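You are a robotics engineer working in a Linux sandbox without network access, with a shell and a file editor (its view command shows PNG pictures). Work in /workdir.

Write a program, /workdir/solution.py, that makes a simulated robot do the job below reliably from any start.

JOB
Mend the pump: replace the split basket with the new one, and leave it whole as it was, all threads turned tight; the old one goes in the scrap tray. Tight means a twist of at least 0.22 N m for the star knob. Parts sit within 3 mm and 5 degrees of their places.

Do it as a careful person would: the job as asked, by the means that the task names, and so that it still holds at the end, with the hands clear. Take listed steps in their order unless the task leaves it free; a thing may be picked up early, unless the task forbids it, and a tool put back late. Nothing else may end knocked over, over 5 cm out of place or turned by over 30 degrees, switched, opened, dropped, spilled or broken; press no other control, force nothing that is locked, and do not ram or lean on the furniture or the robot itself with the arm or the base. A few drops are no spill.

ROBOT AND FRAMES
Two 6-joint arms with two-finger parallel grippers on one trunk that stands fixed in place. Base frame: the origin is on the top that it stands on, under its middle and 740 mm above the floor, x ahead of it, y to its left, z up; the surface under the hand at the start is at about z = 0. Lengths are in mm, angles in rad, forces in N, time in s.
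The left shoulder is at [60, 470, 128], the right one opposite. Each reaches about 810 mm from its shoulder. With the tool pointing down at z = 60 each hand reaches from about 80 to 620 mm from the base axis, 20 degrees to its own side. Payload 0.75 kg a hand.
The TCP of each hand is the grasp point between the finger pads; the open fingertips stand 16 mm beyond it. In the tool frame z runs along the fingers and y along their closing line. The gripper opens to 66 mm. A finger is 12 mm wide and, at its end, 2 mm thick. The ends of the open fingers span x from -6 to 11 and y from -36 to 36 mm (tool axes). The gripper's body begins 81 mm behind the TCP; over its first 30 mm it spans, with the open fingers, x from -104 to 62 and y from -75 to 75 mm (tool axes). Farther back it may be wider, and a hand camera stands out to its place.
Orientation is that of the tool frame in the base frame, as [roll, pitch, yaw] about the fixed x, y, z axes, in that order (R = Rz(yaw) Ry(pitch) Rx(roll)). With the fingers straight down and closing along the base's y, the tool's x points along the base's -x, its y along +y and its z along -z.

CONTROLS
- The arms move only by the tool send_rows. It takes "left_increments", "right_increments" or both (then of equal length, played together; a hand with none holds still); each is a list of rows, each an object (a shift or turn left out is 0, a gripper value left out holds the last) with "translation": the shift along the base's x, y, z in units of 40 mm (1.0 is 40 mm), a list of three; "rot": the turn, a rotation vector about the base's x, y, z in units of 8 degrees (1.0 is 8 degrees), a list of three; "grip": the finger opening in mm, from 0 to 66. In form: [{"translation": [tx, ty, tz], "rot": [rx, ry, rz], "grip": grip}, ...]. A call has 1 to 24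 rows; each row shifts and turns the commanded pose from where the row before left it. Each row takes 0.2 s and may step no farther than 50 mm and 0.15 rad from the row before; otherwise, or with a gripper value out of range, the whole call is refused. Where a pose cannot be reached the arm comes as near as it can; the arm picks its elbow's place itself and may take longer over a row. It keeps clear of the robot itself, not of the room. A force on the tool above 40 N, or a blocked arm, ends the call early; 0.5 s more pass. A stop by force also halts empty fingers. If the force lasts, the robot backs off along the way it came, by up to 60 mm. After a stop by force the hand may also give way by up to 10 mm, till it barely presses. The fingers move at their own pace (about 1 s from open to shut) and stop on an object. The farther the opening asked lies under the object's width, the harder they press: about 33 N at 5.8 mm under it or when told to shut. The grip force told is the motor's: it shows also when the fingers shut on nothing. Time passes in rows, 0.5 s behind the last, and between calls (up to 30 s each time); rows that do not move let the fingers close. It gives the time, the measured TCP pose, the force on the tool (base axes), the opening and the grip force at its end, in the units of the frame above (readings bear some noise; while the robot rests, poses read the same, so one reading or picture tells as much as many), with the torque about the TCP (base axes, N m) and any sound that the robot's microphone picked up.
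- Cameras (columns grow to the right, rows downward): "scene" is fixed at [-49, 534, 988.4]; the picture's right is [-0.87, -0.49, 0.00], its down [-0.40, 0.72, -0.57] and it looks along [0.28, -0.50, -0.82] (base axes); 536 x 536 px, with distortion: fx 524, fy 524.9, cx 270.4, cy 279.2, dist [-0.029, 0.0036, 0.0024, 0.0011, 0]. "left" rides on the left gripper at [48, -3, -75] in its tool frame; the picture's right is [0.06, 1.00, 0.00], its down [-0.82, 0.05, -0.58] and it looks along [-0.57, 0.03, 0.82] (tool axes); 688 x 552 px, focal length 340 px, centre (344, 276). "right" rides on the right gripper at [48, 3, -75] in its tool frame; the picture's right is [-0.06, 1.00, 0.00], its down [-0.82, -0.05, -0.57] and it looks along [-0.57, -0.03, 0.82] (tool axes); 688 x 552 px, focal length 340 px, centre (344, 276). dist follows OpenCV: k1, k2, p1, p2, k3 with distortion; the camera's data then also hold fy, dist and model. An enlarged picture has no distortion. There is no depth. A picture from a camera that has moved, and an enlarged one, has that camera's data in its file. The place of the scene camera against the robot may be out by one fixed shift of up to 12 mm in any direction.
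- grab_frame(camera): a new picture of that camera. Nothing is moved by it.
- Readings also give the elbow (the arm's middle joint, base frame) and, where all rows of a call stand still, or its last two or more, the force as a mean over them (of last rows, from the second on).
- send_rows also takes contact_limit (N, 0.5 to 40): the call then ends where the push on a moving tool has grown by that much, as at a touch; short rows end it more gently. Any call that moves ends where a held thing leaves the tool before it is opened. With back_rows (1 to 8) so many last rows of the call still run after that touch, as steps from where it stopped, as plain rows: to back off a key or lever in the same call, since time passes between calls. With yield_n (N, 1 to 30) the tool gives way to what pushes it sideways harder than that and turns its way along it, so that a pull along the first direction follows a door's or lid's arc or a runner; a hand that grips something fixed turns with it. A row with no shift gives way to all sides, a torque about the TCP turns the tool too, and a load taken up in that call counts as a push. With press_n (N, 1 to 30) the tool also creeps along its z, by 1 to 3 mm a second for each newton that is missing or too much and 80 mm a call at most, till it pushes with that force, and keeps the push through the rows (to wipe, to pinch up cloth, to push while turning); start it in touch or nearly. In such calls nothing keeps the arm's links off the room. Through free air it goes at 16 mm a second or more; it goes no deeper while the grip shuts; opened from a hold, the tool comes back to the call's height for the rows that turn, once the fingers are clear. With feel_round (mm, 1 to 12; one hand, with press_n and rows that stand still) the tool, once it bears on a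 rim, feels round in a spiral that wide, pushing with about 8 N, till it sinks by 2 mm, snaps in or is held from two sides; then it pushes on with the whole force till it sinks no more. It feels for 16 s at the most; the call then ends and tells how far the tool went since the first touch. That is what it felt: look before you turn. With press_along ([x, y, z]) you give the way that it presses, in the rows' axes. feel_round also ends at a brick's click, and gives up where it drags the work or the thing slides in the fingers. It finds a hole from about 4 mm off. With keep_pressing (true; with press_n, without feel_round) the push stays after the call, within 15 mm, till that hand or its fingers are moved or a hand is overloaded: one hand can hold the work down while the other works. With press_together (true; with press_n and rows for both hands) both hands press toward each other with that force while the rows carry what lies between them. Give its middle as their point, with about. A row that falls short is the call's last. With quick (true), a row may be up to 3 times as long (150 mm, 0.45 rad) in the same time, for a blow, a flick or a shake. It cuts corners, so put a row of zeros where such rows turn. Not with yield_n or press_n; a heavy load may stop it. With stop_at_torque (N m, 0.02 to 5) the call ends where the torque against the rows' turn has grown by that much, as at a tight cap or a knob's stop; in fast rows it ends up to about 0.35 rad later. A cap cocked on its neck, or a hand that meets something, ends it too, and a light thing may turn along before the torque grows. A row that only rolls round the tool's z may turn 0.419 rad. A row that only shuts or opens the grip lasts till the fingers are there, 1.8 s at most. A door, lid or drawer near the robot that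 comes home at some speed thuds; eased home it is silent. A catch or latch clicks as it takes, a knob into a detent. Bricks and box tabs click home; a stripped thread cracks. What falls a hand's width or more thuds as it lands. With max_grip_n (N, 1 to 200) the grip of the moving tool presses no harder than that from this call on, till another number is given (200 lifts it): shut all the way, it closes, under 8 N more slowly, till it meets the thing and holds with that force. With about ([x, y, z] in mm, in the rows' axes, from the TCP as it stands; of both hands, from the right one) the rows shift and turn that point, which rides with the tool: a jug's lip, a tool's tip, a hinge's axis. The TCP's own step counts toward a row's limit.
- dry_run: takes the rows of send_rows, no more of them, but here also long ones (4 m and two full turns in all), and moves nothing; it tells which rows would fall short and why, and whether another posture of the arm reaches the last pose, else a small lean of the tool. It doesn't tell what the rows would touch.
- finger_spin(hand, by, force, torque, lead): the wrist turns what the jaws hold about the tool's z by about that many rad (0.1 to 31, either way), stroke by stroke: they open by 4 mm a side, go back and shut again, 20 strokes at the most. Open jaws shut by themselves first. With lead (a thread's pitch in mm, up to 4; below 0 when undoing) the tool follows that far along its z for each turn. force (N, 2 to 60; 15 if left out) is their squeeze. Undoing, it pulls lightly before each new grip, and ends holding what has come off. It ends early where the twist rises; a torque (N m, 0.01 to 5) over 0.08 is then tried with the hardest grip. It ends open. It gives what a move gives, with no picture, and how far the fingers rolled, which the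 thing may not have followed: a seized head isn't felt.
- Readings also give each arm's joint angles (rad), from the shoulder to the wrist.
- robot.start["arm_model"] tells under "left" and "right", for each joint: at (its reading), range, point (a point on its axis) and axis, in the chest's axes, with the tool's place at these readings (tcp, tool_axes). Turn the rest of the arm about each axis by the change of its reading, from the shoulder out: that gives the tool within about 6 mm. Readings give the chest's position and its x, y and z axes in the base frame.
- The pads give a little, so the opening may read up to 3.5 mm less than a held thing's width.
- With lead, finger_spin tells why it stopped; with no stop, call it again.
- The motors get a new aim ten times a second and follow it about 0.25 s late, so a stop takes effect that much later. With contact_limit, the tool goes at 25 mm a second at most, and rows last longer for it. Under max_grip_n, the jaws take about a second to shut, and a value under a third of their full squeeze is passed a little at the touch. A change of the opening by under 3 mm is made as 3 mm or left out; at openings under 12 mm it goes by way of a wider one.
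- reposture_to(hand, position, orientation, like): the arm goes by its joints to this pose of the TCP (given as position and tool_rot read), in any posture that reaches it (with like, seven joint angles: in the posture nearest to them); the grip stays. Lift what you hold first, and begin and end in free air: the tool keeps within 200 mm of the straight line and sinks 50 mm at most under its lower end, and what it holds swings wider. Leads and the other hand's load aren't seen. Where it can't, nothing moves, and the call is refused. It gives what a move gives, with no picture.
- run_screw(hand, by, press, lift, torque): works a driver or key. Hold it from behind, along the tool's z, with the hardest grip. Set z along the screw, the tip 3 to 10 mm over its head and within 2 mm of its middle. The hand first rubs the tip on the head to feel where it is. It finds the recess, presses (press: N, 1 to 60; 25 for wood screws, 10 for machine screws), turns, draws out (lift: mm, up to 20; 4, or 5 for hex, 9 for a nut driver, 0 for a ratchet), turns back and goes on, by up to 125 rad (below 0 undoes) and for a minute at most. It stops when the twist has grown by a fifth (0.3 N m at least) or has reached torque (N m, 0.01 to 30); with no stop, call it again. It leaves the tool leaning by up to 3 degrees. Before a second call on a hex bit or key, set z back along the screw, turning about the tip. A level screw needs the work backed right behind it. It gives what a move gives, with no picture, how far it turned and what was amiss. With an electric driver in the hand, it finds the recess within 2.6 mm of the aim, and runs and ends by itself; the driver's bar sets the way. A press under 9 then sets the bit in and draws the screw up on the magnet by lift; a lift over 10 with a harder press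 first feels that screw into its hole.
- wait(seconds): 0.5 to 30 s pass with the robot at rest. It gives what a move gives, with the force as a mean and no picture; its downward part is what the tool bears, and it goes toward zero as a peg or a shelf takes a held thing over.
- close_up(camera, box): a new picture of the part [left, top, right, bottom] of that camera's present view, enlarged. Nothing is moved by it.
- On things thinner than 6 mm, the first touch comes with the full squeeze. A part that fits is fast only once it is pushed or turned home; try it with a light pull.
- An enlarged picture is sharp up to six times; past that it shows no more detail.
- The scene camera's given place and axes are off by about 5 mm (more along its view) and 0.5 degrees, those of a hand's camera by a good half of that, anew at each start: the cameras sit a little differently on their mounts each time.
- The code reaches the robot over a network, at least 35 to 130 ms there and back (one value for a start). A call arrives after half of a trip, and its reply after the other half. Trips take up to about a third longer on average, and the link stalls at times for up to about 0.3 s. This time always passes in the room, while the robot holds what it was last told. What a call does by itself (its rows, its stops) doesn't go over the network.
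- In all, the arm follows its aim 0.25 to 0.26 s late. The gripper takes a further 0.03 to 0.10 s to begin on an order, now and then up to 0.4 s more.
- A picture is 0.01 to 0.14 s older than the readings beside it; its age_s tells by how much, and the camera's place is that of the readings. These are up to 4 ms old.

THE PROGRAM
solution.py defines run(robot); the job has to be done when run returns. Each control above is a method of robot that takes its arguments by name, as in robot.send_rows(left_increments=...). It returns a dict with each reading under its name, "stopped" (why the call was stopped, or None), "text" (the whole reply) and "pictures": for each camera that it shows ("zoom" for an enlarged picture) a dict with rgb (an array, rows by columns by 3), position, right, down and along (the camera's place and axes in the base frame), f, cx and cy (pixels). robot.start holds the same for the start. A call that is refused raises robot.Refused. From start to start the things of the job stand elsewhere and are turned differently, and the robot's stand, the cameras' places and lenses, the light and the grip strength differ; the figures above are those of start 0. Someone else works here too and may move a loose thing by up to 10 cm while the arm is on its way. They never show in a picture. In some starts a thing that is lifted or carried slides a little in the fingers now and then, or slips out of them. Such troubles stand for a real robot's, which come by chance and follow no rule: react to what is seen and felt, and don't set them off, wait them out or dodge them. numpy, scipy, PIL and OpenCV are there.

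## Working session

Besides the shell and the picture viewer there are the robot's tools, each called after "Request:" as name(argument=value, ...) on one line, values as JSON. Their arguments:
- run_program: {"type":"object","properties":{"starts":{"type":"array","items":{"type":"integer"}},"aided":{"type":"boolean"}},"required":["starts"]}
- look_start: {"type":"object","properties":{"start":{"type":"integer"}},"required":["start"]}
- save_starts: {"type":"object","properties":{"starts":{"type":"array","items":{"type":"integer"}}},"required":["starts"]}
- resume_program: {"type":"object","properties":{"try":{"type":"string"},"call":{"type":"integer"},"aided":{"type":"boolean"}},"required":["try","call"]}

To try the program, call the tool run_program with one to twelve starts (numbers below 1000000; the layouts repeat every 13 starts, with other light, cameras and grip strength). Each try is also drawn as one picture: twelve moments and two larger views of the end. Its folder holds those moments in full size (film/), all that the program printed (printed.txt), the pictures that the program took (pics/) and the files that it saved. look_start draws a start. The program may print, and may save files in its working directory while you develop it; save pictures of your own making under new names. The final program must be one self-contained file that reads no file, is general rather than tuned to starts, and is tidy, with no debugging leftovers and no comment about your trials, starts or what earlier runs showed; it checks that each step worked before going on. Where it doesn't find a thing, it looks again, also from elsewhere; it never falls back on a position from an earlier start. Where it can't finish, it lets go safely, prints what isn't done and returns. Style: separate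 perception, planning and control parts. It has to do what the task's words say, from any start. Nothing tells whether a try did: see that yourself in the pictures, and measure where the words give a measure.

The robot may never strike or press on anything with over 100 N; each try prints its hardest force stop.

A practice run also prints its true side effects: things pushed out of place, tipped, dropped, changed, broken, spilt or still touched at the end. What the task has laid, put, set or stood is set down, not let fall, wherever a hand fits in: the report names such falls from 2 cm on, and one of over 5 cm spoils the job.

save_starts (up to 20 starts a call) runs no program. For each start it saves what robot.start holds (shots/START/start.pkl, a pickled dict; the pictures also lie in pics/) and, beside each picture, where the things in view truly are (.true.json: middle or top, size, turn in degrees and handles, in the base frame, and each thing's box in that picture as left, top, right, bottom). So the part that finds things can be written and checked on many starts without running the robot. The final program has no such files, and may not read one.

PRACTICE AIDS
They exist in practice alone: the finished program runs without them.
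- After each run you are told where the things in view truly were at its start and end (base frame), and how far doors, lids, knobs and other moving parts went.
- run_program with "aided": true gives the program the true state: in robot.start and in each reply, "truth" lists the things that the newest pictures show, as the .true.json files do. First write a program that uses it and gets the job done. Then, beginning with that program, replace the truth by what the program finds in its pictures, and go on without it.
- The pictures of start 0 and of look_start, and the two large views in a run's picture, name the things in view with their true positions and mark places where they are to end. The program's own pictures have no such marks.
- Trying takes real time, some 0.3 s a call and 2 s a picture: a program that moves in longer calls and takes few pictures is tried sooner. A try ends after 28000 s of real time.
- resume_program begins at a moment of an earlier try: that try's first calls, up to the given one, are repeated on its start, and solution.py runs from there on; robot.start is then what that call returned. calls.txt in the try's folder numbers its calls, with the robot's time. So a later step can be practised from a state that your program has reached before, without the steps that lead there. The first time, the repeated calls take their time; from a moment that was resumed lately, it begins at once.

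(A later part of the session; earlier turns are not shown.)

```bash
cd /workdir; cp -r src bak/src_033; ls dev runs | head -120; cat dv.sh ev.sh; cat dev/x.py; cat dev/inject.py dev/drops.py
```

```text
dev:
bundle.py
dbg.py
drops.py
dv.py
ed.py
env.py
fv.py
go.py
inject.py
kin.py
ld.py
old
plansim.py
pm.py
ps2.py
ps3.py
ps4.py
r1.py
raw.py
rec1.py
remap.py
sc.py
sysid.py
t1.py
t2.py
tmap.py
umap.py
x.py
xlib.py

runs:
002_start1
004_start1
005_start1
006_start1
006_start14
007_start1
008_start1
009_start1
010_start8
011_start1
012_start1
013_start1
014_start1
015_start1
016_start1
017_start1
018_start1
019_start1
020_start12
020_start2
020_start8
021_start15
021_start21
021_start24
022_start21
023_start21
024_start21
025_start26
025_start27
025_start28
025_start29
025_start30
025_start31
025_start32
025_start33
025_start34
025_start35
025_start36
025_start38
026_start26
026_start27
026_start28
026_start29
026_start30
026_start31
026_start32
026_start33
026_start34
026_start35
026_start36
026_start38
027_start52
027_start53
027_start54
027_start55
027_start56
027_start57
027_start58
027_start59
027_start60
027_start61
027_start62
027_start63
028_start66
028_start68
028_start69
028_start70
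028_start71
028_start74
028_start75
028_start76
029_start78
029_start81
029_start83
029_start84
029_start87
029_start89
030_start100
030_start102
030_start103
030_start91
030_start92
030_start93
030_start94
030_start95
030_start96
030_start97
030_start98
#!/bin/sh
for r in "$@"; do echo "## $r"; grep -E "=====|!!|FAILED|DROP|INSPECT|believed|Traceback|Error" /workdir/runs/$r/notes.txt | awk '/DROP/{d=1} /=====/{d=0} d&&/INSPECT/{print;getline;print;next} d&&!/believed/' | grep -v "hover the held\|carry the held\|held thing left" | sed -e 's/  */ /g' -e 's/ row.* at / at /' -e 's/believed/b/' | cut -c1-${W:-150} | uniq | head -${N:-40}; done
#!/bin/sh
grep -E "=====|!!|WATCH|FOLLOWED|REPLY|FAILED|TRACK|DROP|INSPECT|plan |seated|Traceback|Error" /workdir/runs/$1/notes.txt | grep -v "torque grew" | uniq | cut -c1-${2:-200}

# ---------------- dev harness ----------------
import pickle,time,os,traceback,functools,glob
np.set_printoptions(precision=1,suppress=True,linewidth=220)
G=globals()
class Rec:
    """logs calls; keeps notes in a file instead of stdout"""
    def __init__(s,robot):
        s.r=robot;s.start=robot.start;s.Refused=robot.Refused;s.log=[];s.truth=robot.start.get('truth');s.n=0;s.pics=0;s.t=robot.start.get('t',0);s.known={}
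    def __getattr__(s,name):
        f=getattr(s.r,name)
        def g(**k):
            s.n+=1
            try: r=f(**k)
            except s.Refused as e:
                note('REFUSED',name,e);raise
            s.t=r.get('t',s.t)
            if r.get('pictures'): s.pics+=1
            if 'truth' in r:s.truth=r['truth']
            if 'truth' in r: watch(s,r)
            s.log.append((s.n,name,k,{a:(b if a!='pictures' else {c:{x:y for x,y in p.items() if x!='rgb'} for c,p in b.items()}) for a,b in r.items()}))
            extra=[l for l in r['text'].split('\n') if l and not l.startswith(('left_','right_','t:','chest','taken','left joints allow','right joints allow','hardest press','stops so far'))]
            if extra and name!='grab_frame' and name!='close_up': note('   REPLY',name,extra)
            return r
        return g
    def save(s): pickle.dump(s.log,open('log.pkl','wb'))
def watch(s,r):
    T=r['truth'];T=T['things'] if isinstance(T,dict) else T;job=JOB[0]
    held=[h.part.name for h in job.hands.values() if h.part is not None] if job else []
    for t in T:
        if 'centre' not in t or t['name'] in held:continue
        old=s.known.setdefault(t['name'],[]);c=np.array(t['centre'])
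        near=min(old,key=lambda o:length(o-c),default=None)
        if near is None or length(near-c)>6:
            if near is not None: note('WATCH',t['name'],near,'->',c,t['yaw'],t.get('tilt'))
            old.append(c)
NOTE=open('notes.txt','w');REC=[None];JOB=[None];DEPTH=[0]
def note(*a): print(f'{REC[0].n if REC[0] else 0:4d}',' '*DEPTH[0],*a,file=NOTE,flush=True)
def tthings(name):
    T=REC[0].truth or []
    if isinstance(T,dict): T=T['things']
    return [t for t in T if t['name']==name]
def tinfo(name): return [(t.get('centre',t.get('top')),t['yaw'],t.get('tilt')) for t in tthings(name)]
def d6(d): return np.r_[d[:3],np.degrees(d[3:])]
def brief(f): return None if f is None else np.r_[f[:3,3],math.degrees(yaw_of(f)),math.degrees(lean_of(f))]
def show(a,tag,goal=None):
    note(tag,'p',a.tool[:3,3],'' if goal is None else d6(difference(a.tool,goal)),'F',a.reading('force'),'tw %.2f'%a.twist,'w',a.opening,a.reading('finger_force'))
class Pk(pickle.Pickler):
    def persistent_id(s,o):
        if o is REC[0]: return '@robot'
        if isinstance(o,(type,Kind,Shape)):
            for k,v in G.items():
                if v is o and (not isinstance(o,type) or o.__module__==Job.__module__): return k
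class Up(pickle.Unpickler):
    def persistent_load(s,k): return REC[0] if k=='@robot' else G[k]
def dump(obj,path):
    with open(path,'wb') as f: Pk(f).dump(obj)
def checkpoint(tag):
    os.makedirs('ck',exist_ok=True);dump((REC[0].n,JOB[0]),f'ck/{REC[0].n:04d}_{tag}.pkl')
def trace(cls,name,after=None,before=None):
    f=getattr(cls,name)
    @functools.wraps(f)
    def g(s,*a,**k):
        if before: before(s,*a,**k)
        DEPTH[0]+=1
        try: r=f(s,*a,**k)
        except (Mishap,Failure) as e:
            if not getattr(e,'told',0): e.told=1;note('!!',type(e).__name__,name,e)
            raise
        finally: DEPTH[0]-=1
        if after: after(s,r,*a,**k)
        return r
    setattr(cls,name,g)
FITS=[]
def keepfit(tag,view,shape,frame,fit,others):
    FITS.append((REC[0].n,REC[0].pics,tag,view.frame.copy(),np.packbits(view.cover<400),shape,frame,fit.frame,fit.support,fit.count,list(others)))
_fit_part=fit_part
def fit_part(view,kind,frame,doubt,pivot,others=(),radius=15):
    f=_fit_part(view,kind,frame,doubt,pivot,others,radius);keepfit('part',view,kind.shape,frame,f,others)
    note('fit part %.2f/%d'%(f.support,f.count),d6(difference(f.frame,frame)),'pic',REC[0].pics);return f
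def _m(s,r,view,shape,frame,drift,others=()):
    keepfit('match',view,shape,frame,r[0],others);note('match',s.side,drift,'%.2f/%d'%(r[0].support,r[0].count),d6(difference(r[0].frame,frame)),'pic',REC[0].pics)
trace(Arm,'match',_m)
trace(Arm,'locate',lambda s,r,*a,**k:note('-> ',brief(r),'err',d6(s.error.at(s.q,s.load))))
trace(Arm,'calibrate',lambda s,r,*a:note('calibrate',s.side,r,s.mount[:3,3]))
trace(Arm,'settle',lambda s,r,goal,*a,**k:show(s,'settled',goal))
trace(Arm,'sweep',lambda s,r,goals,*a,**k:show(s,f'swept {s.side} {len(goals)}',goals[-1]))
trace(Arm,'send')
DRIVES=[]
_drive=Arm.drive
def drive(s,postures,free=True,**o):
    s.sync();q0=s.q;a0=s.chain.angles(s.aim);st=s.friction.state.copy();aims=[];send=s.send
    def spy(steps,*a,**k):
        p=s.aim
        for x in steps: p=nudge(x,p[:3,3])@p;aims.append(s.chain.angles(p))
        return send(steps,*a,**k)
    s.send=spy
    try: return _drive(s,postures,free,**o)
    finally:
        del s.send;DRIVES.append(dict(n=REC[0].n,side=s.side,q0=q0,a0=a0,due=postures[-1],aims=np.array(aims),q=s.q,free=free,load=s.load,state=st,burden=s.chain.burden(s.q)))
Arm.drive=drive
def _believed(s,r,part,*a,**k):
    f=s.world.frame_of(part)
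    note(part.name,'believed',None if f is None else brief(f@pose(UP*part.kind.shape.edges[:,2].max()/2)),'true',tinfo(part.name))
trace(Hand,'see_closely',_believed)
trace(Knobwork,'look',lambda s,r:(_believed(s,r,s.knob),note('pump true',tinfo('pool pump'))))
trace(Hand,'see_hold',lambda s,r,view:note('held',s.part.name,brief(s.arm.tool@s.hold@pose(UP*s.part.kind.shape.edges[:,2].max()/2)),'true',tinfo(s.part.name),'hold',s.hold[:3,3]))
trace(Knobwork,'stroke',lambda s,r,turn,*a:(show(s.arm,'stroke %.2f -> %.2f %s z%.1f'%(turn,r[0],r[1],s.knob.mount[2,3]),s.grasp(s.turn))))
trace(Hand,'clasp',lambda s,r,*a:show(s.arm,'clasp'))
trace(Hand,'lift',lambda s,r,*a:show(s.arm,'lifted'))
trace(Hand,'lower',lambda s,r,frame,beyond:show(s.arm,'lowered %.1f'%r,s.over(frame,0)))
trace(Knobwork,'comes_off',lambda s,r,*a:show(s.arm,'comes_off %s'%r))
for _n in('screw','tighten','unscrew'): trace(Knobwork,_n,before=(lambda n:lambda s,*a,**k:note('#',n,'swing %.2f'%s.swing))(_n))
for _n in('take','set_down','fit_on','reach','travel'): trace(Hand,_n,before=(lambda n:lambda s,*a,**k:n=='travel' or note('#',n,s.side))(_n))
trace(Scout,'find',_believed,lambda s,part,*a:note('# find',part.name))
trace(Scout,'find_pump',lambda s,r,*a:note('pump',brief(s.world.pump),'true',tinfo('strainer lid'),tinfo('pool pump')),lambda s,*a:note('# find pump'))
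trace(Job,'plan',lambda s,r,part,goal:note('plan',r.side,'tilt %.0f cost %.0f'%(math.degrees(math.acos(min(1,-r.hold[2,2])))*np.sign(1e-9-r.hold[0,2]),r.cost),brief(r.relay)))
trace(Job,'is_seated',lambda s,r,part:(note('seated',r,brief(part.mount)),_believed(s,r,part)))
trace(Job,'is_in_tray',lambda s,r,part:note('in tray',r))
trace(Job,'empty_hand',before=lambda s,part:(note('# EMPTY HAND'),checkpoint('mishap')))
trace(Scout,'track',_believed,lambda s,part:note('# TRACK',part.name))
trace(Scout,'sees_on_pump',lambda s,r,part:note('on pump',r))
trace(Scout,'search',before=lambda s,part:note('# SEARCH',part.name))
trace(Scout,'sightings',lambda s,r,view,part,c,half:note('sightings',c,half,'pic',REC[0].pics,' | '.join('%.2f/%d %s'%(g.support,g.count,brief(g.frame@pose(part.kind.middle))) for g in r[:3])))
trace(Scout,'inspect',lambda s,r,part,p:(note('INSPECT',r,'mount' if part.mount is not None else 'fallen' if part.fallen else 'standing'),_believed(s,r,part)))
_fit_freely=fit_freely
def fit_freely(view,kind,frame,others,radius):
    f=_fit_freely(view,kind,frame,others,radius);keepfit('free',view,kind.whole,frame,f,others)
    note('fit free %.2f/%d'%(f.support,f.count),d6(difference(f.frame@pose(kind.middle),frame@pose(kind.middle))),'pic',REC[0].pics);return f
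_followed=followed
def followed(view,shape,period,frame,taken,others):
    r=_followed(view,shape,period,frame,taken,others)
    if r is not frame: note('FOLLOWED',len(shape.edges),brief(frame),'->',brief(r),'pic',REC[0].pics)
    return r
_roll=Arm.roll
def roll(s,angle,*a,**k):
    r=_roll(s,angle,*a,**k)
    if abs(angle-.03)<1e-9: note('tw %.2f'%s.twist)
    return r
Arm.roll=roll
_run=run
def _b(s,part,goal):
    checkpoint(part.name.replace(' ','_')+'_'+goal);note('=====',part.name,goal,'t',REC[0].t,'real %.0f'%(time.time()-T0))
trace(Job,'bring',before=_b)
trace(Job,'carry')
T0=time.time()
def fresh(R):
    JOB[0]=Job(R);return JOB[0]
def resume(R,path):
    with open(glob.glob(path)[0],'rb') as f: R.n,JOB[0]=Up(f).load()
    JOB[0].prepare=lambda:None;del JOB[0].prepare;Job.prepare=lambda s:None
    return JOB[0]
def whole(job):
    try: job.run()
    except (Failure,Mishap) as e: note('FAILED',repr(e));print('FAILED',e);checkpoint('failed')
    job.leave()
def run(robot):
    R=REC[0]=Rec(robot)
    try: main(R)
    except Exception as e:
        note(traceback.format_exc()[-1500:] if not isinstance(e,(Mishap,Failure)) else repr(e));print('EXC',repr(e))
    finally:
        print('real %.0f'%(time.time()-T0),'steps left',len(JOB[0].steps) if JOB[0] else None)
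        note('END t',R.t,'real %.0f'%(time.time()-T0));R.save();dump(FITS,'fits.pkl');dump(DRIVES,'drives.pkl');checkpoint('end')
# dev only: lets a carried part go at a random moment
DROP=dict(when=lambda part:True,armed=False,rng=np.random.default_rng())
_hover=Hand.hover
def hover(s,places,on_pump):
    DROP['armed']=DROP['when'](s.part);DROP['name']=s.part.name
    try: return _hover(s,places,on_pump)
    finally: DROP['armed']=False
Hand.hover=hover
_send=Arm.send
def send(s,steps,grip=None,**o):
    if not DROP['armed'] or len(steps)<4: return _send(s,steps,grip,**o)
    DROP['armed']=False
    k=int(DROP["rng"].integers(1,min(len(steps)-2,9)))
    rows=[{"translation":[float(v) for v in x[:3]/40],"rot":[float(v) for v in x[3:]/(8*DEG)]} for x in steps[:k+4]]
    rows[k]['grip']=min(66.,s.opening+20)
    at=s.aim[:3,3]+sum(x[:3] for x in steps[:k+1]);note('DROP',DROP['name'],'row',k,'of',len(steps),'at',at,'v',steps[k][:3]*5)
    for f in range(0,len(rows),24): s.reply=s.robot.send_rows(**{f"{s.side}_increments":rows[f:f+24]})
    s.aim=None;s.grip(0)
    raise Mishap('the held thing left the tool')
Arm.send=send
DROP['when']=lambda part:DROP['rng'].random()<(0.3 if part.kind is STAR_KNOB else 0.5)
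def main(R): whole(fresh(R))
```

```bash
cd /workdir; cat dev/fv.py dev/ed.py dev/env.py; cat /tmp/v.py /tmp/ins.py; cat src/a_geom.py src/b_shape.py
```

```text
exec(open('/workdir/dev/env.py').read())
import sys
G=globals()
class Up(pickle.Unpickler):
    def persistent_load(s,k): return None if k=='@robot' else G[k]
def rundir(r): return sorted(glob.glob(f'/workdir/runs/*{r}*'))[-1] if not str(r).startswith('/') else r
def fits(r): return Up(open(rundir(r)+'/fits.pkl','rb')).load()
def ckpt(r,pat): return Up(open(sorted(glob.glob(rundir(r)+'/ck/*'+pat+'*'))[-1],'rb')).load()
def pics(r): return [p for p in sorted(glob.glob(rundir(r)+'/pics/*.png')) if not os.path.basename(p).startswith('000')]
def fview(r,f):
    v=View(load(pics(r)[f[1]-1]),f[3]);v.cover*=1-np.unpackbits(f[4])[:v.cover.size].reshape(v.cover.shape);return v
def fdraw(r,f,scale=1,which=7,gain=1.3):
    v=fview(r,f);im=draw(v,[(f[5],f[which],f[10])],scale,gain);cv2.putText(im,f'{f[0]} p{f[1]} {f[2]} {f[8]:.2f}/{f[9]}',(5,20),0,.7,(255,255,0),2);return im
if __name__=='__main__':
    r=sys.argv[1];F=fits(r);want=[int(a) for a in sys.argv[2:]]
    sheet([fdraw(r,f) for f in F if f[1] in want],cols=3,scale=1 if len(want)<3 else .75)
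def sub(path,a,b):
    path='/workdir/'+path;s=open(path).read(); assert s.count(a)==1,(path,a,s.count(a)); open(path,'w').write(s.replace(a,b))
def cut(path,a,b,new):
    path='/workdir/'+path;s=open(path).read(); assert s.count(a)==1,(path,a,s.count(a));i=s.index(a);j=s.index(b,i+1) if b else len(s);open(path,'w').write(s[:i]+new+s[j:])
import glob
for _f in sorted(glob.glob('/workdir/src/*.py'))+['/workdir/dev/dbg.py','/workdir/dev/bundle.py']:
    exec(compile(open(_f).read(),_f,'exec'))
exec(open('/workdir/dev/fv.py').read().split("if __name__")[0])
# usage: run pic pic ... ; marks a true point
r=sys.argv[1];pt=np.array(eval(sys.argv[2]),float);P=pics(r);ims=[]
for i in map(int,sys.argv[3:]):
    v=View(load(P[i-1]));im=np.clip(v.rgb*1.2,0,255).astype(np.uint8).copy();p,d=v.project(pt)
    if d>15: cv2.circle(im,(int(p[0]),int(p[1])),int(40*v.focal[0]/d),(0,255,255),1)
    cv2.putText(im,os.path.basename(P[i-1])+' #%d'%i,(5,20),0,.7,(255,255,0),2);ims.append(im)
sheet(ims,cols=4,scale=.55)
import re,glob,sys,math,ast
out={}
for f in sorted(glob.glob(f'runs/{sys.argv[1]}_start*/notes.txt')):
    L=open(f).read().split('\n')
    for i,l in enumerate(L):
        if 'INSPECT' in l:
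            n=l[:4];fs=[re.search(r'fit free ([\d.]+)/(\d+)',x) for x in L[max(0,i-14):i] if x[:4]==n and 'fit free' in x]
            if not fs: continue
            s,c=max(((float(m[1]),int(m[2])) for m in fs),key=lambda t:t[0]**3*math.sqrt(t[1]))
            m=re.search(r'(\w+ \w+) believed (.*) true (.*)',L[i+1]);T=ast.literal_eval(m[3])
            if 'True' in l and T:
                b=[float(x) for x in m[2].strip('[]').split()];d=min(math.dist(b[:3],t[0]) for t in T);k='true' if d<22 else 'FALSE'
            elif 'True' in l: continue
            else: k='rej'
            out.setdefault((m[1],k),[]).append((s,c,f.split('start')[1][:3]+':'+n.strip()))
for k,v in sorted(out.items()):
    v.sort(reverse=k[1]!='true');print(k,len(v),' '.join('%.2f/%d(%s)'%x for x in v[:9]))
import math
from collections import namedtuple
from contextlib import suppress
from dataclasses import dataclass, field
from functools import lru_cache
from itertools import product

import cv2
import numpy as np
from scipy.sparse.csgraph import dijkstra
from scipy.spatial.transform import Rotation

# =============================================================================
# Geometry.  Poses are 4 x 4 matrices; lengths are in mm, angles in rad.
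# =============================================================================

DEG, TURN = math.pi / 180, 2 * math.pi
UP = np.array([0.0, 0.0, 1.0])


def rotation(vector):
    return Rotation.from_rotvec(vector).as_matrix()


def rotation_vector(matrix):
    return Rotation.from_matrix(matrix).as_rotvec()


def turn_y(angle):
    c, s = math.cos(angle), math.sin(angle)
    return np.array([[c, 0, s], [0, 1, 0], [-s, 0, c]])


def turn_z(angle):
    c, s = math.cos(angle), math.sin(angle)
    return np.array([[c, -s, 0], [s, c, 0], [0, 0, 1]])


def pose(position=(0, 0, 0), axes=None):
    result = np.eye(4)
    result[:3, 3] = position
    if axes is not None:
        result[:3, :3] = axes
    return result


def upright(x, y, z=0.0, yaw=0.0):
    return pose((x, y, z), rotation(UP * yaw))


def levelled(frame, z):
    """The upright frame at height z over or under frame."""
    return upright(frame[0, 3], frame[1, 3], z, yaw_of(frame))


def inverse(frame):
    return pose(-frame[:3, :3].T @ frame[:3, 3], frame[:3, :3].T)


def transform(frame, points):
    return np.asarray(points, float) @ frame[:3, :3].T + frame[:3, 3]


def within(frame, points):
    """Points in a frame's own axes."""
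    return (points - frame[:3, 3]) @ frame[:3, :3]


def shifted(frame, shift):
    return pose(frame[:3, 3] + shift, frame[:3, :3])


def nudge(change, pivot):
    """The motion that turns by change[3:] about pivot and then shifts by change[:3]."""
    turn = rotation(change[3:])
    return pose(pivot + change[:3] - turn @ pivot, turn)


def difference(goal, frame):
    """Shift and rotation vector that take frame to goal."""
    return np.r_[goal[:3, 3] - frame[:3, 3], rotation_vector(goal[:3, :3] @ frame[:3, :3].T)]


def yaw_of(frame):
    return math.atan2(frame[1, 0], frame[0, 0])


def lean_of(frame):
    return math.acos(np.clip(frame[2, 2], -1, 1))


def bearing(vector):
    return math.atan2(vector[1], vector[0])


def wrap(angle, period=TURN):
    return (angle + period / 2) % period - period / 2


def length(vector):
    return float(np.linalg.norm(vector))


def spread(*deviations):
    """Covariance of a pose from its deviations: three in mm, three in degrees."""
    return np.diag((np.array(deviations, float) * [1, 1, 1, DEG, DEG, DEG]) ** 2)



# =============================================================================
# Perception: shapes made of edges and solids
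# =============================================================================

ANY, BRIGHT, RED, YELLOW, DARK = range(5)   # how a face differs from what lies past its edge

Cylinder = namedtuple("Cylinder", "radius bottom top bore cue frame")
Box = namedtuple("Box", "low high frame")


@dataclass
class Shape:
    """Edges to look for, and solids that hide things and are kept clear of.

    An edge point is a row: position (3), tangent (3), direction off its face (3), cue.
    """
    edges: np.ndarray = field(default_factory=lambda: np.zeros((0, 10)))
    cylinders: list = field(default_factory=list)
    boxes: list = field(default_factory=list)

    def __add__(self, other):
        return Shape(np.vstack([self.edges, other.edges]), self.cylinders + other.cylinders, self.boxes + other.boxes)

    def placed(self, frame):
        edges = self.edges.copy()
        edges[:, :9] = (edges[:, :9].reshape(-1, 3) @ frame[:3, :3].T).reshape(-1, 9)
        edges[:, :3] += frame[:3, 3]
        return Shape(edges, *([s._replace(frame=frame @ s.frame) for s in solids] for solids in (self.cylinders, self.boxes)))

    def edges_from(self, eye):
        """All edge points, with the outlines of the cylinders that have a cue, as seen from eye."""
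        rows = [self.edges]
        for c in self.cylinders:
            offset = within(c.frame, eye)[:2]
            for side in (-1, 1) if c.cue is not None and length(offset) > 2 * c.radius else ():
                out = turn_z(bearing(offset) + side * math.acos(c.radius / length(offset)))[:, 0]
                rows.append(line(c.radius * out + UP * c.bottom, c.radius * out + UP * c.top, out, c.cue, 2.5).placed(c.frame).edges)
        return np.vstack(rows)

    def hides(self, eye, points, slack=0.8):
        """Which points lie behind the solids, seen from eye (all in the shape's frame)."""
        hidden = np.zeros(len(points), bool)

        def slab(start, ray, low, high):
            ray = np.where(np.abs(ray) < 1e-9, 1e-9, ray)
            a, b = (low + slack - start) / ray, (high - slack - start) / ray
            return np.minimum(a, b), np.maximum(a, b)

        for c in self.cylinders:
            start, ray = within(c.frame, points), (eye - points) @ c.frame[:3, :3]
            a = (ray[:, :2] ** 2).sum(1) + 1e-9
            b = (start[:, :2] * ray[:, :2]).sum(1)

            def inside(radius):
                root = np.sqrt(np.maximum(b * b - a * ((start[:, :2] ** 2).sum(1) - radius ** 2), 0))
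                return (-b - root) / a, (-b + root) / a

            (low, high), (near, far) = slab(start[:, 2], ray[:, 2], c.bottom, c.top), inside(c.radius - slack)
            enter, leave = np.maximum(np.maximum(low, near), 0), np.minimum(np.minimum(high, far), 1)
            blocked = enter < leave
            if c.bore:
                near, far = inside(c.bore + slack)
                blocked &= (enter < near) | (far < leave)
            hidden |= blocked
        for low, high, frame in self.boxes:
            enter, leave = slab(within(frame, points), (eye - points) @ frame[:3, :3], low, high)
            hidden |= np.maximum(enter.max(1), 0) < np.minimum(leave.min(1), 1)
        return hidden

    def gap(self, points):
        """Distances from points to the nearest solid, below 0 inside one."""
        def distance(beyond):
            return np.linalg.norm(np.maximum(beyond, 0), axis=-1) + np.minimum(beyond.max(-1), 0)

        gaps = np.full(points.shape[:-1], 1e4)
        for c in self.cylinders:
            local = within(c.frame, points)
            gaps = np.minimum(gaps, distance(np.stack([np.hypot(local[..., 0], local[..., 1]) - c.radius,
                                                       np.maximum(c.bottom - local[..., 2], local[..., 2] - c.top)], -1)))
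        for low, high, frame in self.boxes:
            local = within(frame, points)
            gaps = np.minimum(gaps, distance(np.maximum(low - local, local - high)))
        return gaps

    def skin(self, step=22.0):
        """Points on the surfaces of the solids."""
        def marks(low, high):
            return np.linspace(low, high, math.ceil((high - low) / step) + 1)

        points = []
        for c in self.cylinders:
            levels = [(c.radius, z) for z in marks(c.bottom, c.top)] + [(r, c.bottom) for r in marks(0, c.radius)[:-1]]
            points += list(transform(c.frame, [(r * math.cos(a), r * math.sin(a), z) for r, z in levels for a in
                                               np.linspace(0, TURN, max(1, math.ceil(TURN * r / step)), endpoint=False)]))
        for low, high, frame in self.boxes:
            grid = np.stack(np.meshgrid(*map(marks, low, high)), -1).reshape(-1, 3)
            points += list(transform(frame, grid[((grid == low) | (grid == high)).any(1)]))
        return np.array(points)


def curve(points, tangents, outs, cue):
    rows = np.zeros((len(points), 10))
    rows[:, :3], rows[:, 3:6], rows[:, 6:9], rows[:, 9] = points, tangents, outs, cue
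    return Shape(rows)


def line(start, end, out, cue, step=4.0):
    start, end = np.array(start, float), np.array(end, float)
    count = max(2, round(length(end - start) / step))
    share = (np.arange(count)[:, None] + 0.5) / count
    return curve(start + share * (end - start), (end - start) / length(end - start), out, cue)


def ring(radius, z, cue, count, centre=(0, 0), hole=False):
    """A level circle: the outer edge of a face, or with hole its inner edge."""
    angle = (np.arange(count) + 0.5) * TURN / count
    out = np.c_[np.cos(angle), np.sin(angle), np.zeros(count)]
    return curve(radius * out + (*centre, z), np.cross(UP, out), -out if hole else out, cue)


def rectangle(half_x, half_y, z, cue, step=4.0, corner=0.0):
    shape = Shape()
    for s in (-1, 1):
        shape += line((s * half_x, corner - half_y, z), (s * half_x, half_y - corner, z), (s, 0, 0), cue, step)
        shape += line((corner - half_x, s * half_y, z), (half_x - corner, s * half_y, z), (0, s, 0), cue, step)
    return shape


def cylinder(radius, bottom, top, centre=(0, 0), cue=None, bore=0.0):
    return Shape(cylinders=[Cylinder(radius, bottom, top, bore, cue, pose((*centre, 0)))])


def box(low, high):
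    return Shape(boxes=[Box(np.array(low, float), np.array(high, float), np.eye(4))])


def joined(shapes):
    return sum(shapes, Shape())
```

```bash
cd /workdir; ./dv.sh 032_start128 032_start118 032_start122 032_start125 032_start126 032_start119; cat dev/ps4.py; ls runs/032_start128/ck | tail -20
```

```text
## 032_start128
 158 DROP star knob at [ 210.2 -126.1 155.2] v [-60.8 -45.7 59.7]
 172 INSPECT True fallen
 172 star knob b [ 189.5 -205.6 20.1 -151.1 178.2] true [([190.0, -203.0, 15.0], 150.0, 180), ([316.0, 464.0, 15.0], -62.0, 0)]
 202 INSPECT True fallen
 202 star knob b [ 289.7 -184. 18.7 -120.7 60.4] true [([289.0, -182.0, 16.0], 5.0, 60), ([316.0, 464.0, 15.0], -62.0, 0)]
 231 INSPECT True standing
 231 star knob b [ 300.5 -199.3 13.4 33.9 0. ] true [([299.0, -196.0, 15.0], -26.0, 0), ([316.0, 464.0, 15.0], -62.0, 0)]
 335 DROP split basket at [131.9 -40. 192. ] v [-23.8 -29.8 3.2]
 347 INSPECT True standing
 347 split basket b [122.9 -70.3 63. 33.5 0. ] true [([122.0, -68.0, 64.0], 33.0, 0)]
 390 DROP new basket at [ 49.9 134. 251.9] v [107.5 16.2 75.8]
 402 INSPECT True standing
 402 new basket b [ 19.3 116.8 63. 152.6 0. ] true [([19.0, 121.0, 64.0], -27.0, 0)]
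 446 DROP strainer lid at [283.6 408.3 159.3] v [-88.7 72.9 61.8]
 458 INSPECT True fallen
 458 strainer lid b [309.5 426.9 25.8 0. 0.1] true [([306.0, 432.0, 26.0], -159.0, 0)]
 487 INSPECT True standing
 487 strainer lid b [340.6 340. 25.5 0. 0. ] true [([338.0, 345.0, 26.0], -115.0, 0)]
 550 DROP clamp bar at [401.5 353.2 125.5] v [ 21.1 -77.4 -103.9]
 562 INSPECT True standing
 562 clamp bar b [356.4 424.6 7. 149.7 0. ] true [([353.0, 429.0, 7.0], -30.0, 0)]
 576 DROP clamp bar at [376. 402.6 89.7] v [ 36.6 -66.9 69.6]
 588 INSPECT True standing
 588 clamp bar b [361.2 419.3 7. 150.9 0. ] true [([358.0, 424.0, 7.0], -29.0, 0)]
## 032_start118
 96 DROP star knob at [206. 288. 265.8] v [ 39.3 -48. -135.5]
 108 INSPECT True fallen
 108 star knob b [ 337.4 479. 15.3 -146. 178.9] true []
 118 DROP star knob at [312.8 415.5 62.9] v [-29.8 -42.5 1.2]
 130 INSPECT True fallen
 130 star knob b [ 283.2 392.3 15.6 -167.4 178.6] true [([99.0, 103.0, 237.0], -92.0, 0), ([288.0, 391.0, 15.0], -107.0, 180)]
 158 INSPECT True fallen
 158 star knob b [ 215.6 298.9 16.3 -145.3 56.4] true [([99.0, 103.0, 237.0], -92.0, 0), ([219.0, 297.0, 16.0], 95.0, 56)]
 168 DROP star knob at [217.7 318.7 57.8] v [ 9.1 58. -11.9]
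 178 !! Mishap inspect the left hand can't get a look
 186 INSPECT True fallen
 186 star knob b [494.7 17.2 12.5 33.4 56. ] true [([99.0, 103.0, 237.0], -92.0, 0), ([149.0, 302.0, 15.0], 99.0, 180)]
 197 INSPECT True fallen
 197 star knob b [ 144.8 303.8 16. -141. 178.7] true [([99.0, 103.0, 237.0], -92.0, 0), ([149.0, 302.0, 15.0], 99.0, 180)]
 204 DROP star knob at [160.9 295.6 63.9] v [ 5.2 -1.5 7.6]
 214 !! Mishap inspect the left hand can't get a look
 222 INSPECT False standing
 222 star knob b None true [([99.0, 103.0, 237.0], -92.0, 0), ([151.0, 282.0, 15.0], 99.0, 180)]
 231 INSPECT False standing
 231 star knob b None true [([99.0, 103.0, 237.0], -92.0, 0), ([151.0, 282.0, 15.0], 99.0, 180)]
 237 INSPECT True fallen
 237 star knob b [256.4 56.3 190.6 -50.6 97.2] true [([99.0, 103.0, 237.0], -92.0, 0), ([151.0, 282.0, 15.0], 99.0, 180)]
 256 !! Failure plan no hand can bring the star knob to the table
 256 FAILED Failure('no hand can bring the star knob to the table')
## 032_start122
 169 DROP star knob at [128.1 -13.8 329.8] v [74.6 81.7 67.8]
 182 INSPECT False standing
 182 star knob b None true [([179.0, 368.0, 16.0], 94.0, 56), ([396.0, -39.0, 15.0], -53.0, 0)]
 185 INSPECT False standing
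 185 star knob b None true [([179.0, 368.0, 16.0], 94.0, 56), ([396.0, -39.0, 15.0], -53.0, 0)]
 188 INSPECT False standing
 188 star knob b None true [([179.0, 368.0, 16.0], 94.0, 56), ([396.0, -39.0, 15.0], -53.0, 0)]
 192 INSPECT False standing
 192 star knob b None true [([179.0, 368.0, 16.0], 94.0, 56), ([396.0, -39.0, 15.0], -53.0, 0)]
 194 INSPECT False standing
 194 star knob b None true [([179.0, 368.0, 16.0], 94.0, 56), ([396.0, -39.0, 15.0], -53.0, 0)]
 204 !! Mishap inspect the right hand can't get a look
 210 INSPECT False standing
 210 star knob b None true [([179.0, 368.0, 16.0], 94.0, 56), ([396.0, -39.0, 15.0], -53.0, 0)]
 213 INSPECT False standing
 213 star knob b None true [([179.0, 368.0, 16.0], 94.0, 56), ([396.0, -39.0, 15.0], -53.0, 0)]
 218 INSPECT False standing
 218 star knob b None true [([179.0, 368.0, 16.0], 94.0, 56), ([396.0, -39.0, 15.0], -53.0, 0)]
 219 !! Failure search the star knob is nowhere to be seen
 219 FAILED Failure('the star knob is nowhere to be seen')
## 032_start125
 247 DROP clamp bar at [125. 79.5 311.7] v [-98.8 74.2 2.8]
 259 INSPECT True fallen
 259 clamp bar b [127.3 32.3 7.4 84.3 0.8] true [([116.0, 27.0, 7.0], 83.0, 180)]
 271 DROP clamp bar at [114.5 203. 132.6] v [-7.7 9.9 -7.9]
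 283 INSPECT True standing
 283 clamp bar b [124.4 137. 7. 86.6 0. ] true [([116.0, 134.0, 7.0], 86.0, 180)]
 297 DROP strainer lid at [294.4 2.3 349.3] v [104. 7.8 73.8]
 309 INSPECT True fallen
 309 strainer lid b [ 351.7 -10.9 199.2 -110.8 19.6] true [([270.0, 8.0, 189.0], -89.0, 5)]
 318 INSPECT True fallen
 318 strainer lid b [280.3 13.1 188.9 -0.1 5.4] true [([270.0, 8.0, 189.0], -89.0, 5)]
 348 INSPECT True standing
 348 strainer lid b [ 402.6 -377.8 25.5 0. 0. ] true [([393.0, -381.0, 26.0], -162.0, 0)]
 367 DROP split basket at [257.7 177.8 355.3] v [-22.1 156. -8.1]
 378 INSPECT False standing
 378 split basket b None true [([162.0, 352.0, 45.0], -50.0, 81)]
 380 INSPECT False standing
 380 split basket b None true [([162.0, 352.0, 45.0], -50.0, 81)]
 383 INSPECT False standing
 383 split basket b None true [([162.0, 352.0, 45.0], -50.0, 81)]
 386 INSPECT False standing
 386 split basket b None true [([162.0, 352.0, 45.0], -50.0, 81)]
 390 INSPECT False standing
 390 split basket b None true [([162.0, 352.0, 45.0], -50.0, 81)]
 393 INSPECT False standing
 393 split basket b None true [([162.0, 352.0, 45.0], -50.0, 81)]
 396 INSPECT False standing
 396 split basket b None true [([162.0, 352.0, 45.0], -50.0, 81)]
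 400 INSPECT False standing
 400 split basket b None true [([162.0, 352.0, 45.0], -50.0, 81)]
 403 INSPECT False standing
 403 split basket b None true [([162.0, 352.0, 45.0], -50.0, 81)]
 406 INSPECT True fallen
 406 split basket b [234.2 -45. 106.2 -5.3 89.5] true [([162.0, 352.0, 45.0], -50.0, 81)]
 426 !! Failure plan no hand can bring the split basket to the tray
 426 FAILED Failure('no hand can bring the split basket to the tray')
## 032_start126
 72 DROP star knob at [274.9 200.5 255.9] v [ 10.5 19.2 -106.6]
 84 INSPECT True fallen
 84 star knob b [ 212.4 293.3 20.9 -117.7 178.6] true [([100.0, 83.0, 237.0], -88.0, 0), ([211.0, 295.0, 15.0], -118.0, 180)]
 94 DROP star knob at [229.2 297.9 73.2] v [ 7.8 6.1 12.4]
 106 INSPECT True fallen
 106 star knob b [ 211.1 273.6 19.4 -176.4 179.6] true [([100.0, 83.0, 237.0], -88.0, 0), ([209.0, 275.0, 15.0], -116.0, 180)]
 134 INSPECT True fallen
 134 star knob b [282.4 442.8 22.4 128.1 90.4] true [([100.0, 83.0, 237.0], -88.0, 0), ([279.0, 445.0, 20.0], 130.0, 90)]
 140 !! Mishap see_closely the star knob is not where it was
 146 INSPECT True fallen
 146 star knob b [220.7 438. 27.6 170.5 91.8] true [([100.0, 83.0, 237.0], -88.0, 0), ([220.0, 439.0, 20.0], -177.0, 90)]
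 149 !! Mishap inspect the left hand can't get a look
 154 INSPECT False fallen
 154 star knob b [220.7 438. 27.6 170.5 91.8] true [([100.0, 83.0, 237.0], -88.0, 0), ([220.0, 439.0, 20.0], -177.0, 90)]
 162 INSPECT False fallen
 162 star knob b [220.7 438. 27.6 170.5 91.8] true [([100.0, 83.0, 237.0], -88.0, 0), ([220.0, 439.0, 20.0], -177.0, 90)]
 169 INSPECT False fallen
 169 star knob b [220.7 438. 27.6 170.5 91.8] true [([100.0, 83.0, 237.0], -88.0, 0), ([220.0, 439.0, 20.0], -177.0, 90)]
 171 INSPECT False fallen
 171 star knob b [220.7 438. 27.6 170.5 91.8] true [([100.0, 83.0, 237.0], -88.0, 0), ([220.0, 439.0, 20.0], -177.0, 90)]
 177 INSPECT False fallen
 177 star knob b [220.7 438. 27.6 170.5 91.8] true [([100.0, 83.0, 237.0], -88.0, 0), ([220.0, 439.0, 20.0], -177.0, 90)]
 179 INSPECT False fallen
 179 star knob b [220.7 438. 27.6 170.5 91.8] true [([100.0, 83.0, 237.0], -88.0, 0), ([220.0, 439.0, 20.0], -177.0, 90)]
 180 !! Failure search the star knob is nowhere to be seen
 180 FAILED Failure('the star knob is nowhere to be seen')
## 032_start119
 205 DROP star knob at [382.2 -21.6 327.2] v [108.2 6.3 71.5]
 217 INSPECT True fallen
 217 star knob b [ 410.5 53.2 25.7 -175.9 178.2] true [([413.0, 50.0, 15.0], 2.0, 180), ([416.0, -543.0, 15.0], 122.0, 0)]
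 247 INSPECT True fallen
 247 star knob b [201.9 138.4 16.8 68.2 56.4] true [([202.0, 140.0, 16.0], 5.0, 56), ([416.0, -543.0, 15.0], 122.0, 0)]
 277 INSPECT True standing
 277 star knob b [199. 143.6 13.4 15.3 0. ] true [([199.0, 144.0, 15.0], 14.0, 0), ([416.0, -543.0, 15.0], 122.0, 0)]
 292 DROP clamp bar at [ 416.6 -117.9 315.1] v [ 77.2 -72.7 73.6]
 303 INSPECT True standing
 303 clamp bar b [552. -88.4 7. 128.2 0. ] true [([550.0, -92.0, 7.0], -53.0, 0)]
 319 DROP strainer lid at [429.7 -84.2 327.8] v [111.5 7.3 69.6]
 330 INSPECT True fallen
 330 strainer lid b [401.5 -79.9 189.4 -0.1 5.9] true [([399.0, -81.0, 189.0], -143.0, 6)]
 361 INSPECT True standing
 361 strainer lid b [ 482. -378.5 25.5 -0. 0. ] true [([476.0, -381.0, 26.0], 153.0, 0)]
 379 DROP split basket at [387.1 -90.7 412.4] v [ 0.2 0.1 154.7]
 393 INSPECT True fallen
 393 split basket b [465.1 -61.3 42.2 127.4 88.8] true [([375.0, -98.0, 186.0], -151.0, 38)]
 412 !! Failure plan no hand can bring the split basket to the tray
 412 FAILED Failure('no hand can bring the split basket to the tray')
# planner-only walk through the job: least leeway on each route
exec(open('/workdir/dev/fv.py').read().split("if __name__")[0])
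import time
def walk(r):
    n,J=Up(open(sorted(glob.glob(rundir(r)+'/ck/*star_knob_table*'))[0],'rb')).load();W,P=J.world,J.planner;t0=time.time();out=[]
    print(r,int(r.split('start')[1])%13,'berths',P.keep_berths(),end=' ')
    at={s:P.rest_pose(s) for s in P.chains}
    def go(side,goal,pts):
        rt=P.route(side,at[side],goal,pts,W.things()+NO_GO);ch=P.chains[side]
        if rt is None: at[side]=goal;return 'X'
        qs=[ch.angles(p) for p in [at[side]]+rt];at[side]=goal
        m=min(P.leeway(side,q,transform(ch.tool(q),pts)) for a,b in zip(qs,qs[1:]) for q in np.linspace(a,b,15))
        return '%d'%m if m<10 else '.'
    for part,goal in J.steps:
        for _ in range(3):
            c=P.carry(part,goal)
            if c is None: out.append('NONE');break
            f,on=W.frame_of(part),part.mount is not None;s=''
            for o in P.chains:
                if o!=c.side and length((at[o]-P.rest_pose(o))[:3,3])>1: s+='r'+go(o,P.rest_pose(o),hand_points(OPEN))+' '
            look=next(P.look_poses(c.side,f[:3,3]+UP*60,280),None)
            s+='L? ' if look is None else 'l'+go(c.side,look,hand_points(OPEN))+' '
            s+=go(c.side,backed(f@inverse(c.hold)),hand_points(opening_for(part)))
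            part.frame=part.mount=None;at[c.side]=shifted(f@inverse(c.hold),UP*lift_for(part,on))
            dst=c.relay if c.relay is not None else P.places(c.side,part,c.hold,c.goal)[0][1]
            pts=np.vstack([hand_points(part.kind.width),transform(c.hold,part.kind.shape.skin())])
            s+=' '+go(c.side,shifted(dst@inverse(c.hold),UP*lift_for(part,c.goal==SEAT)),pts)
            at[c.side]=backed(dst@inverse(c.hold))
            if c.goal==SEAT: part.mount,part.berth=part.seat,None
            else: part.frame=dst
            out.append('%s%s c%d t%d %s'%(part.name[:2] if 'st' not in part.name[:2] else part.name.split()[1][:2],c.side[0].upper(),c.cost,tilt_of(c.hold)/DEG,s))
            if c.goal==goal:break
    print('%.0fs\n   '%(time.time()-t0),' | '.join(out),flush=True)
for r in sys.argv[1:]: walk(r)
0036_star_knob_table.pkl
0094_star_knob_table.pkl
0155_mishap.pkl
0160_mishap.pkl
0231_clamp_bar_table.pkl
0260_strainer_lid_table.pkl
0287_split_basket_tray.pkl
0337_mishap.pkl
0376_new_basket_seat.pkl
0392_mishap.pkl
0434_strainer_lid_seat.pkl
0448_mishap.pkl
0518_clamp_bar_seat.pkl
0552_mishap.pkl
0578_mishap.pkl
0624_star_knob_seat.pkl
0706_star_knob_seat.pkl
0752_failed.pkl
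0752_mishap.pkl
0757_end.pkl
```

```bash
cd /workdir; awk '$1>=706' runs/032_start128/notes.txt | grep -v "^ *[0-9]* *tw \|fit part\|-> " | cut -c1-210 | head -70
```

```text
 706      match left (1.5, 0.5) 0.80/181 [-0.2 -0.1  0.1  0.   0.1 -0. ] pic 186
 706    on pump True
 706   seated True [ -0.   84.2 223.  110.2   0. ]
 706   star knob believed [ 244.7   37.3  236.4 -114.1    0. ] true [([299.0, -196.0, 15.0], -26.0, 0), ([244.0, 42.0, 237.0], 127.0, 0)]
 706  ===== star knob seat t 1401.9 real 1754
 707    plan right tilt 0 cost 49 [280. -60.   0.   0.   0.]
 707    # find pump
 708      swept left 1 p [298.1 469.8 347.4] [-1.9 -0.3  2.4 -0.2 -0.7 -0.2] F [-0.7, -0.6, -0.5] tw 0.01 w 55.4 0.1
 709     swept right 1 p [261.9   0.9 345.1] [-0.3 -0.4  2.2 -0.2  0.   0.2] F [-2.5, -5.2, -3.9] tw -0.01 w 25.9 0.1
 710      match right (1.5, 0.5) 0.93/322 [ 0.8 -0.1  0.1 -0.1 -0.  -0. ] pic 188
 710    pump [303.8  98.    0.  135.7   0. ] true [([303.0, 102.0, 184.0], 21.0, 0)] [([250.0, 153.0, 117.0], 136.0, 0)]
 710    # find star knob
 711     swept right 1 p [ 285.4 -215.7  220.7] [ 1.2  1.9 -1.7 -0.2  0.4  0.1] F [2.1, 2.4, 2.3] tw 0.02 w 25.9 0.1
 712      match right (12, 5) 0.78/89 [-0.3  0.8  1.   0.1 -0.1  0.2] pic 189
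 712    star knob believed [ 300.4 -198.4   13.4   34.     0. ] true [([299.0, -196.0, 15.0], -26.0, 0), ([244.0, 42.0, 237.0], 127.0, 0)]
 712    plan right tilt 0 cost 49 [280. -60.   0.   0.   0.]
 712    # take right
 712     # reach right
 714       swept right 1 p [ 300.7 -198.5   61.9] [ 0.3 -0.1  0.9 -0.   0.1  0.4] F [-0.4, -0.7, 0.1] tw 0.02 w 55.9 0.1
 715        match right (4, 2) 0.86/87 [ 0.5 -0.6  1.5  0.1 -0.  -0.7] pic 190
 715      star knob believed [ 300.9 -198.9   13.4   33.6    0. ] true [([299.0, -196.0, 15.0], -26.0, 0), ([244.0, 42.0, 237.0], 127.0, 0)]
 715      settled p [ 300.6 -198.3   60.7] [-0.3  0.5 -0.3 -0.1  0.1  0.5] F [-0.4, -0.7, 0.1] tw 0.02 w 55.9 0.1
 716      settled p [ 301.6 -198.4   27.2] [ 0.7  0.5  1.2  0.2  0.1 -0. ] F [0.0, 1.8, 0.5] tw 0.00 w 55.9 0.1
 717     clasp p [ 301.7 -198.5   27.1]  F [-0.7, -1.0, -0.1] tw -0.01 w 37.4 32.7
 718     lifted p [ 300.8 -199.6   62.6]  F [-0.8, -0.6, -1.7] tw 0.02 w 37.4 32.4
 719     held star knob [ 300.2 -200.    48.5   33.2    0.6] true [([299.0, -197.0, 50.0], -27.0, 1), ([244.0, 42.0, 237.0], 127.0, 0)] hold [ 0.5 -0.1 27.6]
 720    swept right 1 p [280.2 -59.9  69.3] [-0.4  0.2  1.6  0.2  0.3  0.3] F [0.0, -0.1, -0.8] tw -0.01 w 37.4 32.6
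 721    # set_down right
 722     held star knob [279.5 -59.7  55.1   0.5   0.4] true [([278.0, -57.0, 56.0], -60.0, 1), ([244.0, 42.0, 237.0], 127.0, 0)] hold [ 0.5 -0.1 27.6]
 729     lowered 0.4 p [281.3 -59.3  28. ] [ 0.7  0.8  0.4  0.2 -0.2  0.1] F [-2.2, -1.2, 4.4] tw 0.02 w 37.4 32.5
 733      match right (4, 2) 0.91/86 [-0.1  0.5  0.8  0.   0.   0. ] pic 194
 733    star knob believed [280.7 -58.8  13.4   0.1   0. ] true [([279.0, -56.0, 15.0], -60.0, 0), ([244.0, 42.0, 237.0], 127.0, 0)]
 734    plan left tilt 0 cost 20 None
 734    # find pump
 735      swept right 1 p [ 299.8 -470.1  345.1] [-0.2 -0.2  0.1 -0.2 -0.2 -0.2] F [-2.0, 1.1, -0.7] tw -0.02 w 55.4 0.0
 736     swept left 1 p [276.2 140.2 369.8] [-0.4  0.8 -0.3  0.3 -0.1 -0. ] F [-1.0, 1.5, -1.5] tw -0.03 w 55.4 0.1
 737      match left (1.5, 0.5) 0.94/269 [-0.4 -0.4  0.   0.   0.  -0.1] pic 196
 737    pump [303.7  97.6   0.  135.6   0. ] true [([303.0, 102.0, 184.0], 21.0, 0)] [([250.0, 153.0, 117.0], 136.0, 0)]
 737    # find star knob
 738     swept left 1 p [241.5  33.3 305.8] [-0.6 -0.5  0.1 -0.1 -0.2  0.2] F [0.0, -1.0, 0.0] tw -0.01 w 55.4 0.2
 739      match left (12, 5) 0.00/0 [0. 0. 0. 0. 0. 0.] pic 197
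 739     # SEARCH star knob
 740       swept left 1 p [298.8 469.7 347.8] [-1.2 -0.4  2.8  0.  -0.7 -0.3] F [0.4, 0.2, 1.3] tw 0.02 w 55.4 0.1
 741      swept right 1 p [ 254.4 -107.6  313.1] [-0.   0.1  1.7  0.1 -0.3 -0.1] F [-0.1, -1.0, -1.3] tw 0.00 w 55.4 0.0
 742      sightings [280.7 -58.8   0. ] 250 pic 198 0.90/145 [280.2 -59.3  20.    0.7   4.7] | 0.84/154 [279.6 -60.6  22.6   0.4   2.2] | 0.83/154 [279.9 -60.1  21.6  -0.1   3.4]
 743       swept right 1 p [264.4 -92.3 161.1] [ 1.6 -0.5 -1.8 -0.3  0.1 -0.4] F [0.1, 0.4, 0.8] tw 0.03 w 55.4 0.0
 744       sightings [280.2 -59.3  20. ] 100 pic 199 0.92/142 [279.7 -60.   17.    0.1   1.1] | 0.92/142 [279.7 -59.9  16.9   0.1   1. ] | 0.71/138 [ 279.8  -59.6   30.9 -179.8  177.6]
 744       fit free 0.92/142 [-0.  -0.1  0.2 -0.2  0.  -0. ] pic 199
 744       fit free 0.92/142 [-0.1 -0.2  0.3 -0.3  0.1 -0.1] pic 199
 744       fit free 0.71/136 [-0.2 -0.2  0.6 -0.2 -0.3 -0.4] pic 199
 744       fit free 0.71/135 [-0.1 -0.2  0.5 -0.2 -0.2 -0.1] pic 199
 744        match right (25, 6) 0.87/84 [ 0.9  1.8  0.9  0.1 -0.   0.1] pic 199
 744      INSPECT True standing
 744      star knob believed [280.5 -58.3  13.4   0.2   0. ] true [([279.0, -56.0, 15.0], -60.0, 0), ([244.0, 42.0, 237.0], 127.0, 0)]
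 744    star knob believed [280.5 -58.3  13.4   0.2   0. ] true [([279.0, -56.0, 15.0], -60.0, 0), ([244.0, 42.0, 237.0], 127.0, 0)]
 744    plan left tilt 0 cost 20 None
 745     swept right 1 p [ 300.4 -469.1  344.9] [ 0.4  0.8 -0.1 -0.1 -0.2 -0.2] F [0.1, -0.8, -0.3] tw -0.02 w 55.4 0.0
 745    # take left
 745     # reach left
 748            REPLY send_rows ['the left forearm leant on something, up to 14 N']
 748       swept left 3 p [293.2 -55.4  76. ] [12.7  3.  15.  -1.5 -0.5  1.2] F [-2.1, 5.5, 0.4] tw 0.01 w 55.4 0.2
 749        match left (4, 2) 0.87/87 [-0.7 -2.1  1.1 -0.   0.   0.1] pic 200
 749      star knob believed [279.9 -60.4  13.4   0.3   0. ] true [([279.0, -56.0, 15.0], -60.0, 0), ([240.0, 38.0, 237.0], 127.0, 1)]
 750           REPLY send_rows ['the left forearm leant on something, up to 15 N']
 751           REPLY send_rows ['the left forearm leant on something, up to 26 N']
 751      settled p [288.3 -59.4  75.8] [ 8.4  1.  14.8 -1.5 -0.7  0.4] F [-0.8, 4.9, 0.5] tw -0.03 w 55.4 0.1
 752          REPLY send_rows ['the left forearm leant on something, up to 47 N', 'stopped in row 8 (left hand): the arm was blocked (forearm on something outside); the commanded pose is now the measured one']
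 752       !! Failure send the left arm is blocked
 752  FAILED Failure('the left arm is blocked')
 752  # EMPTY HAND
```

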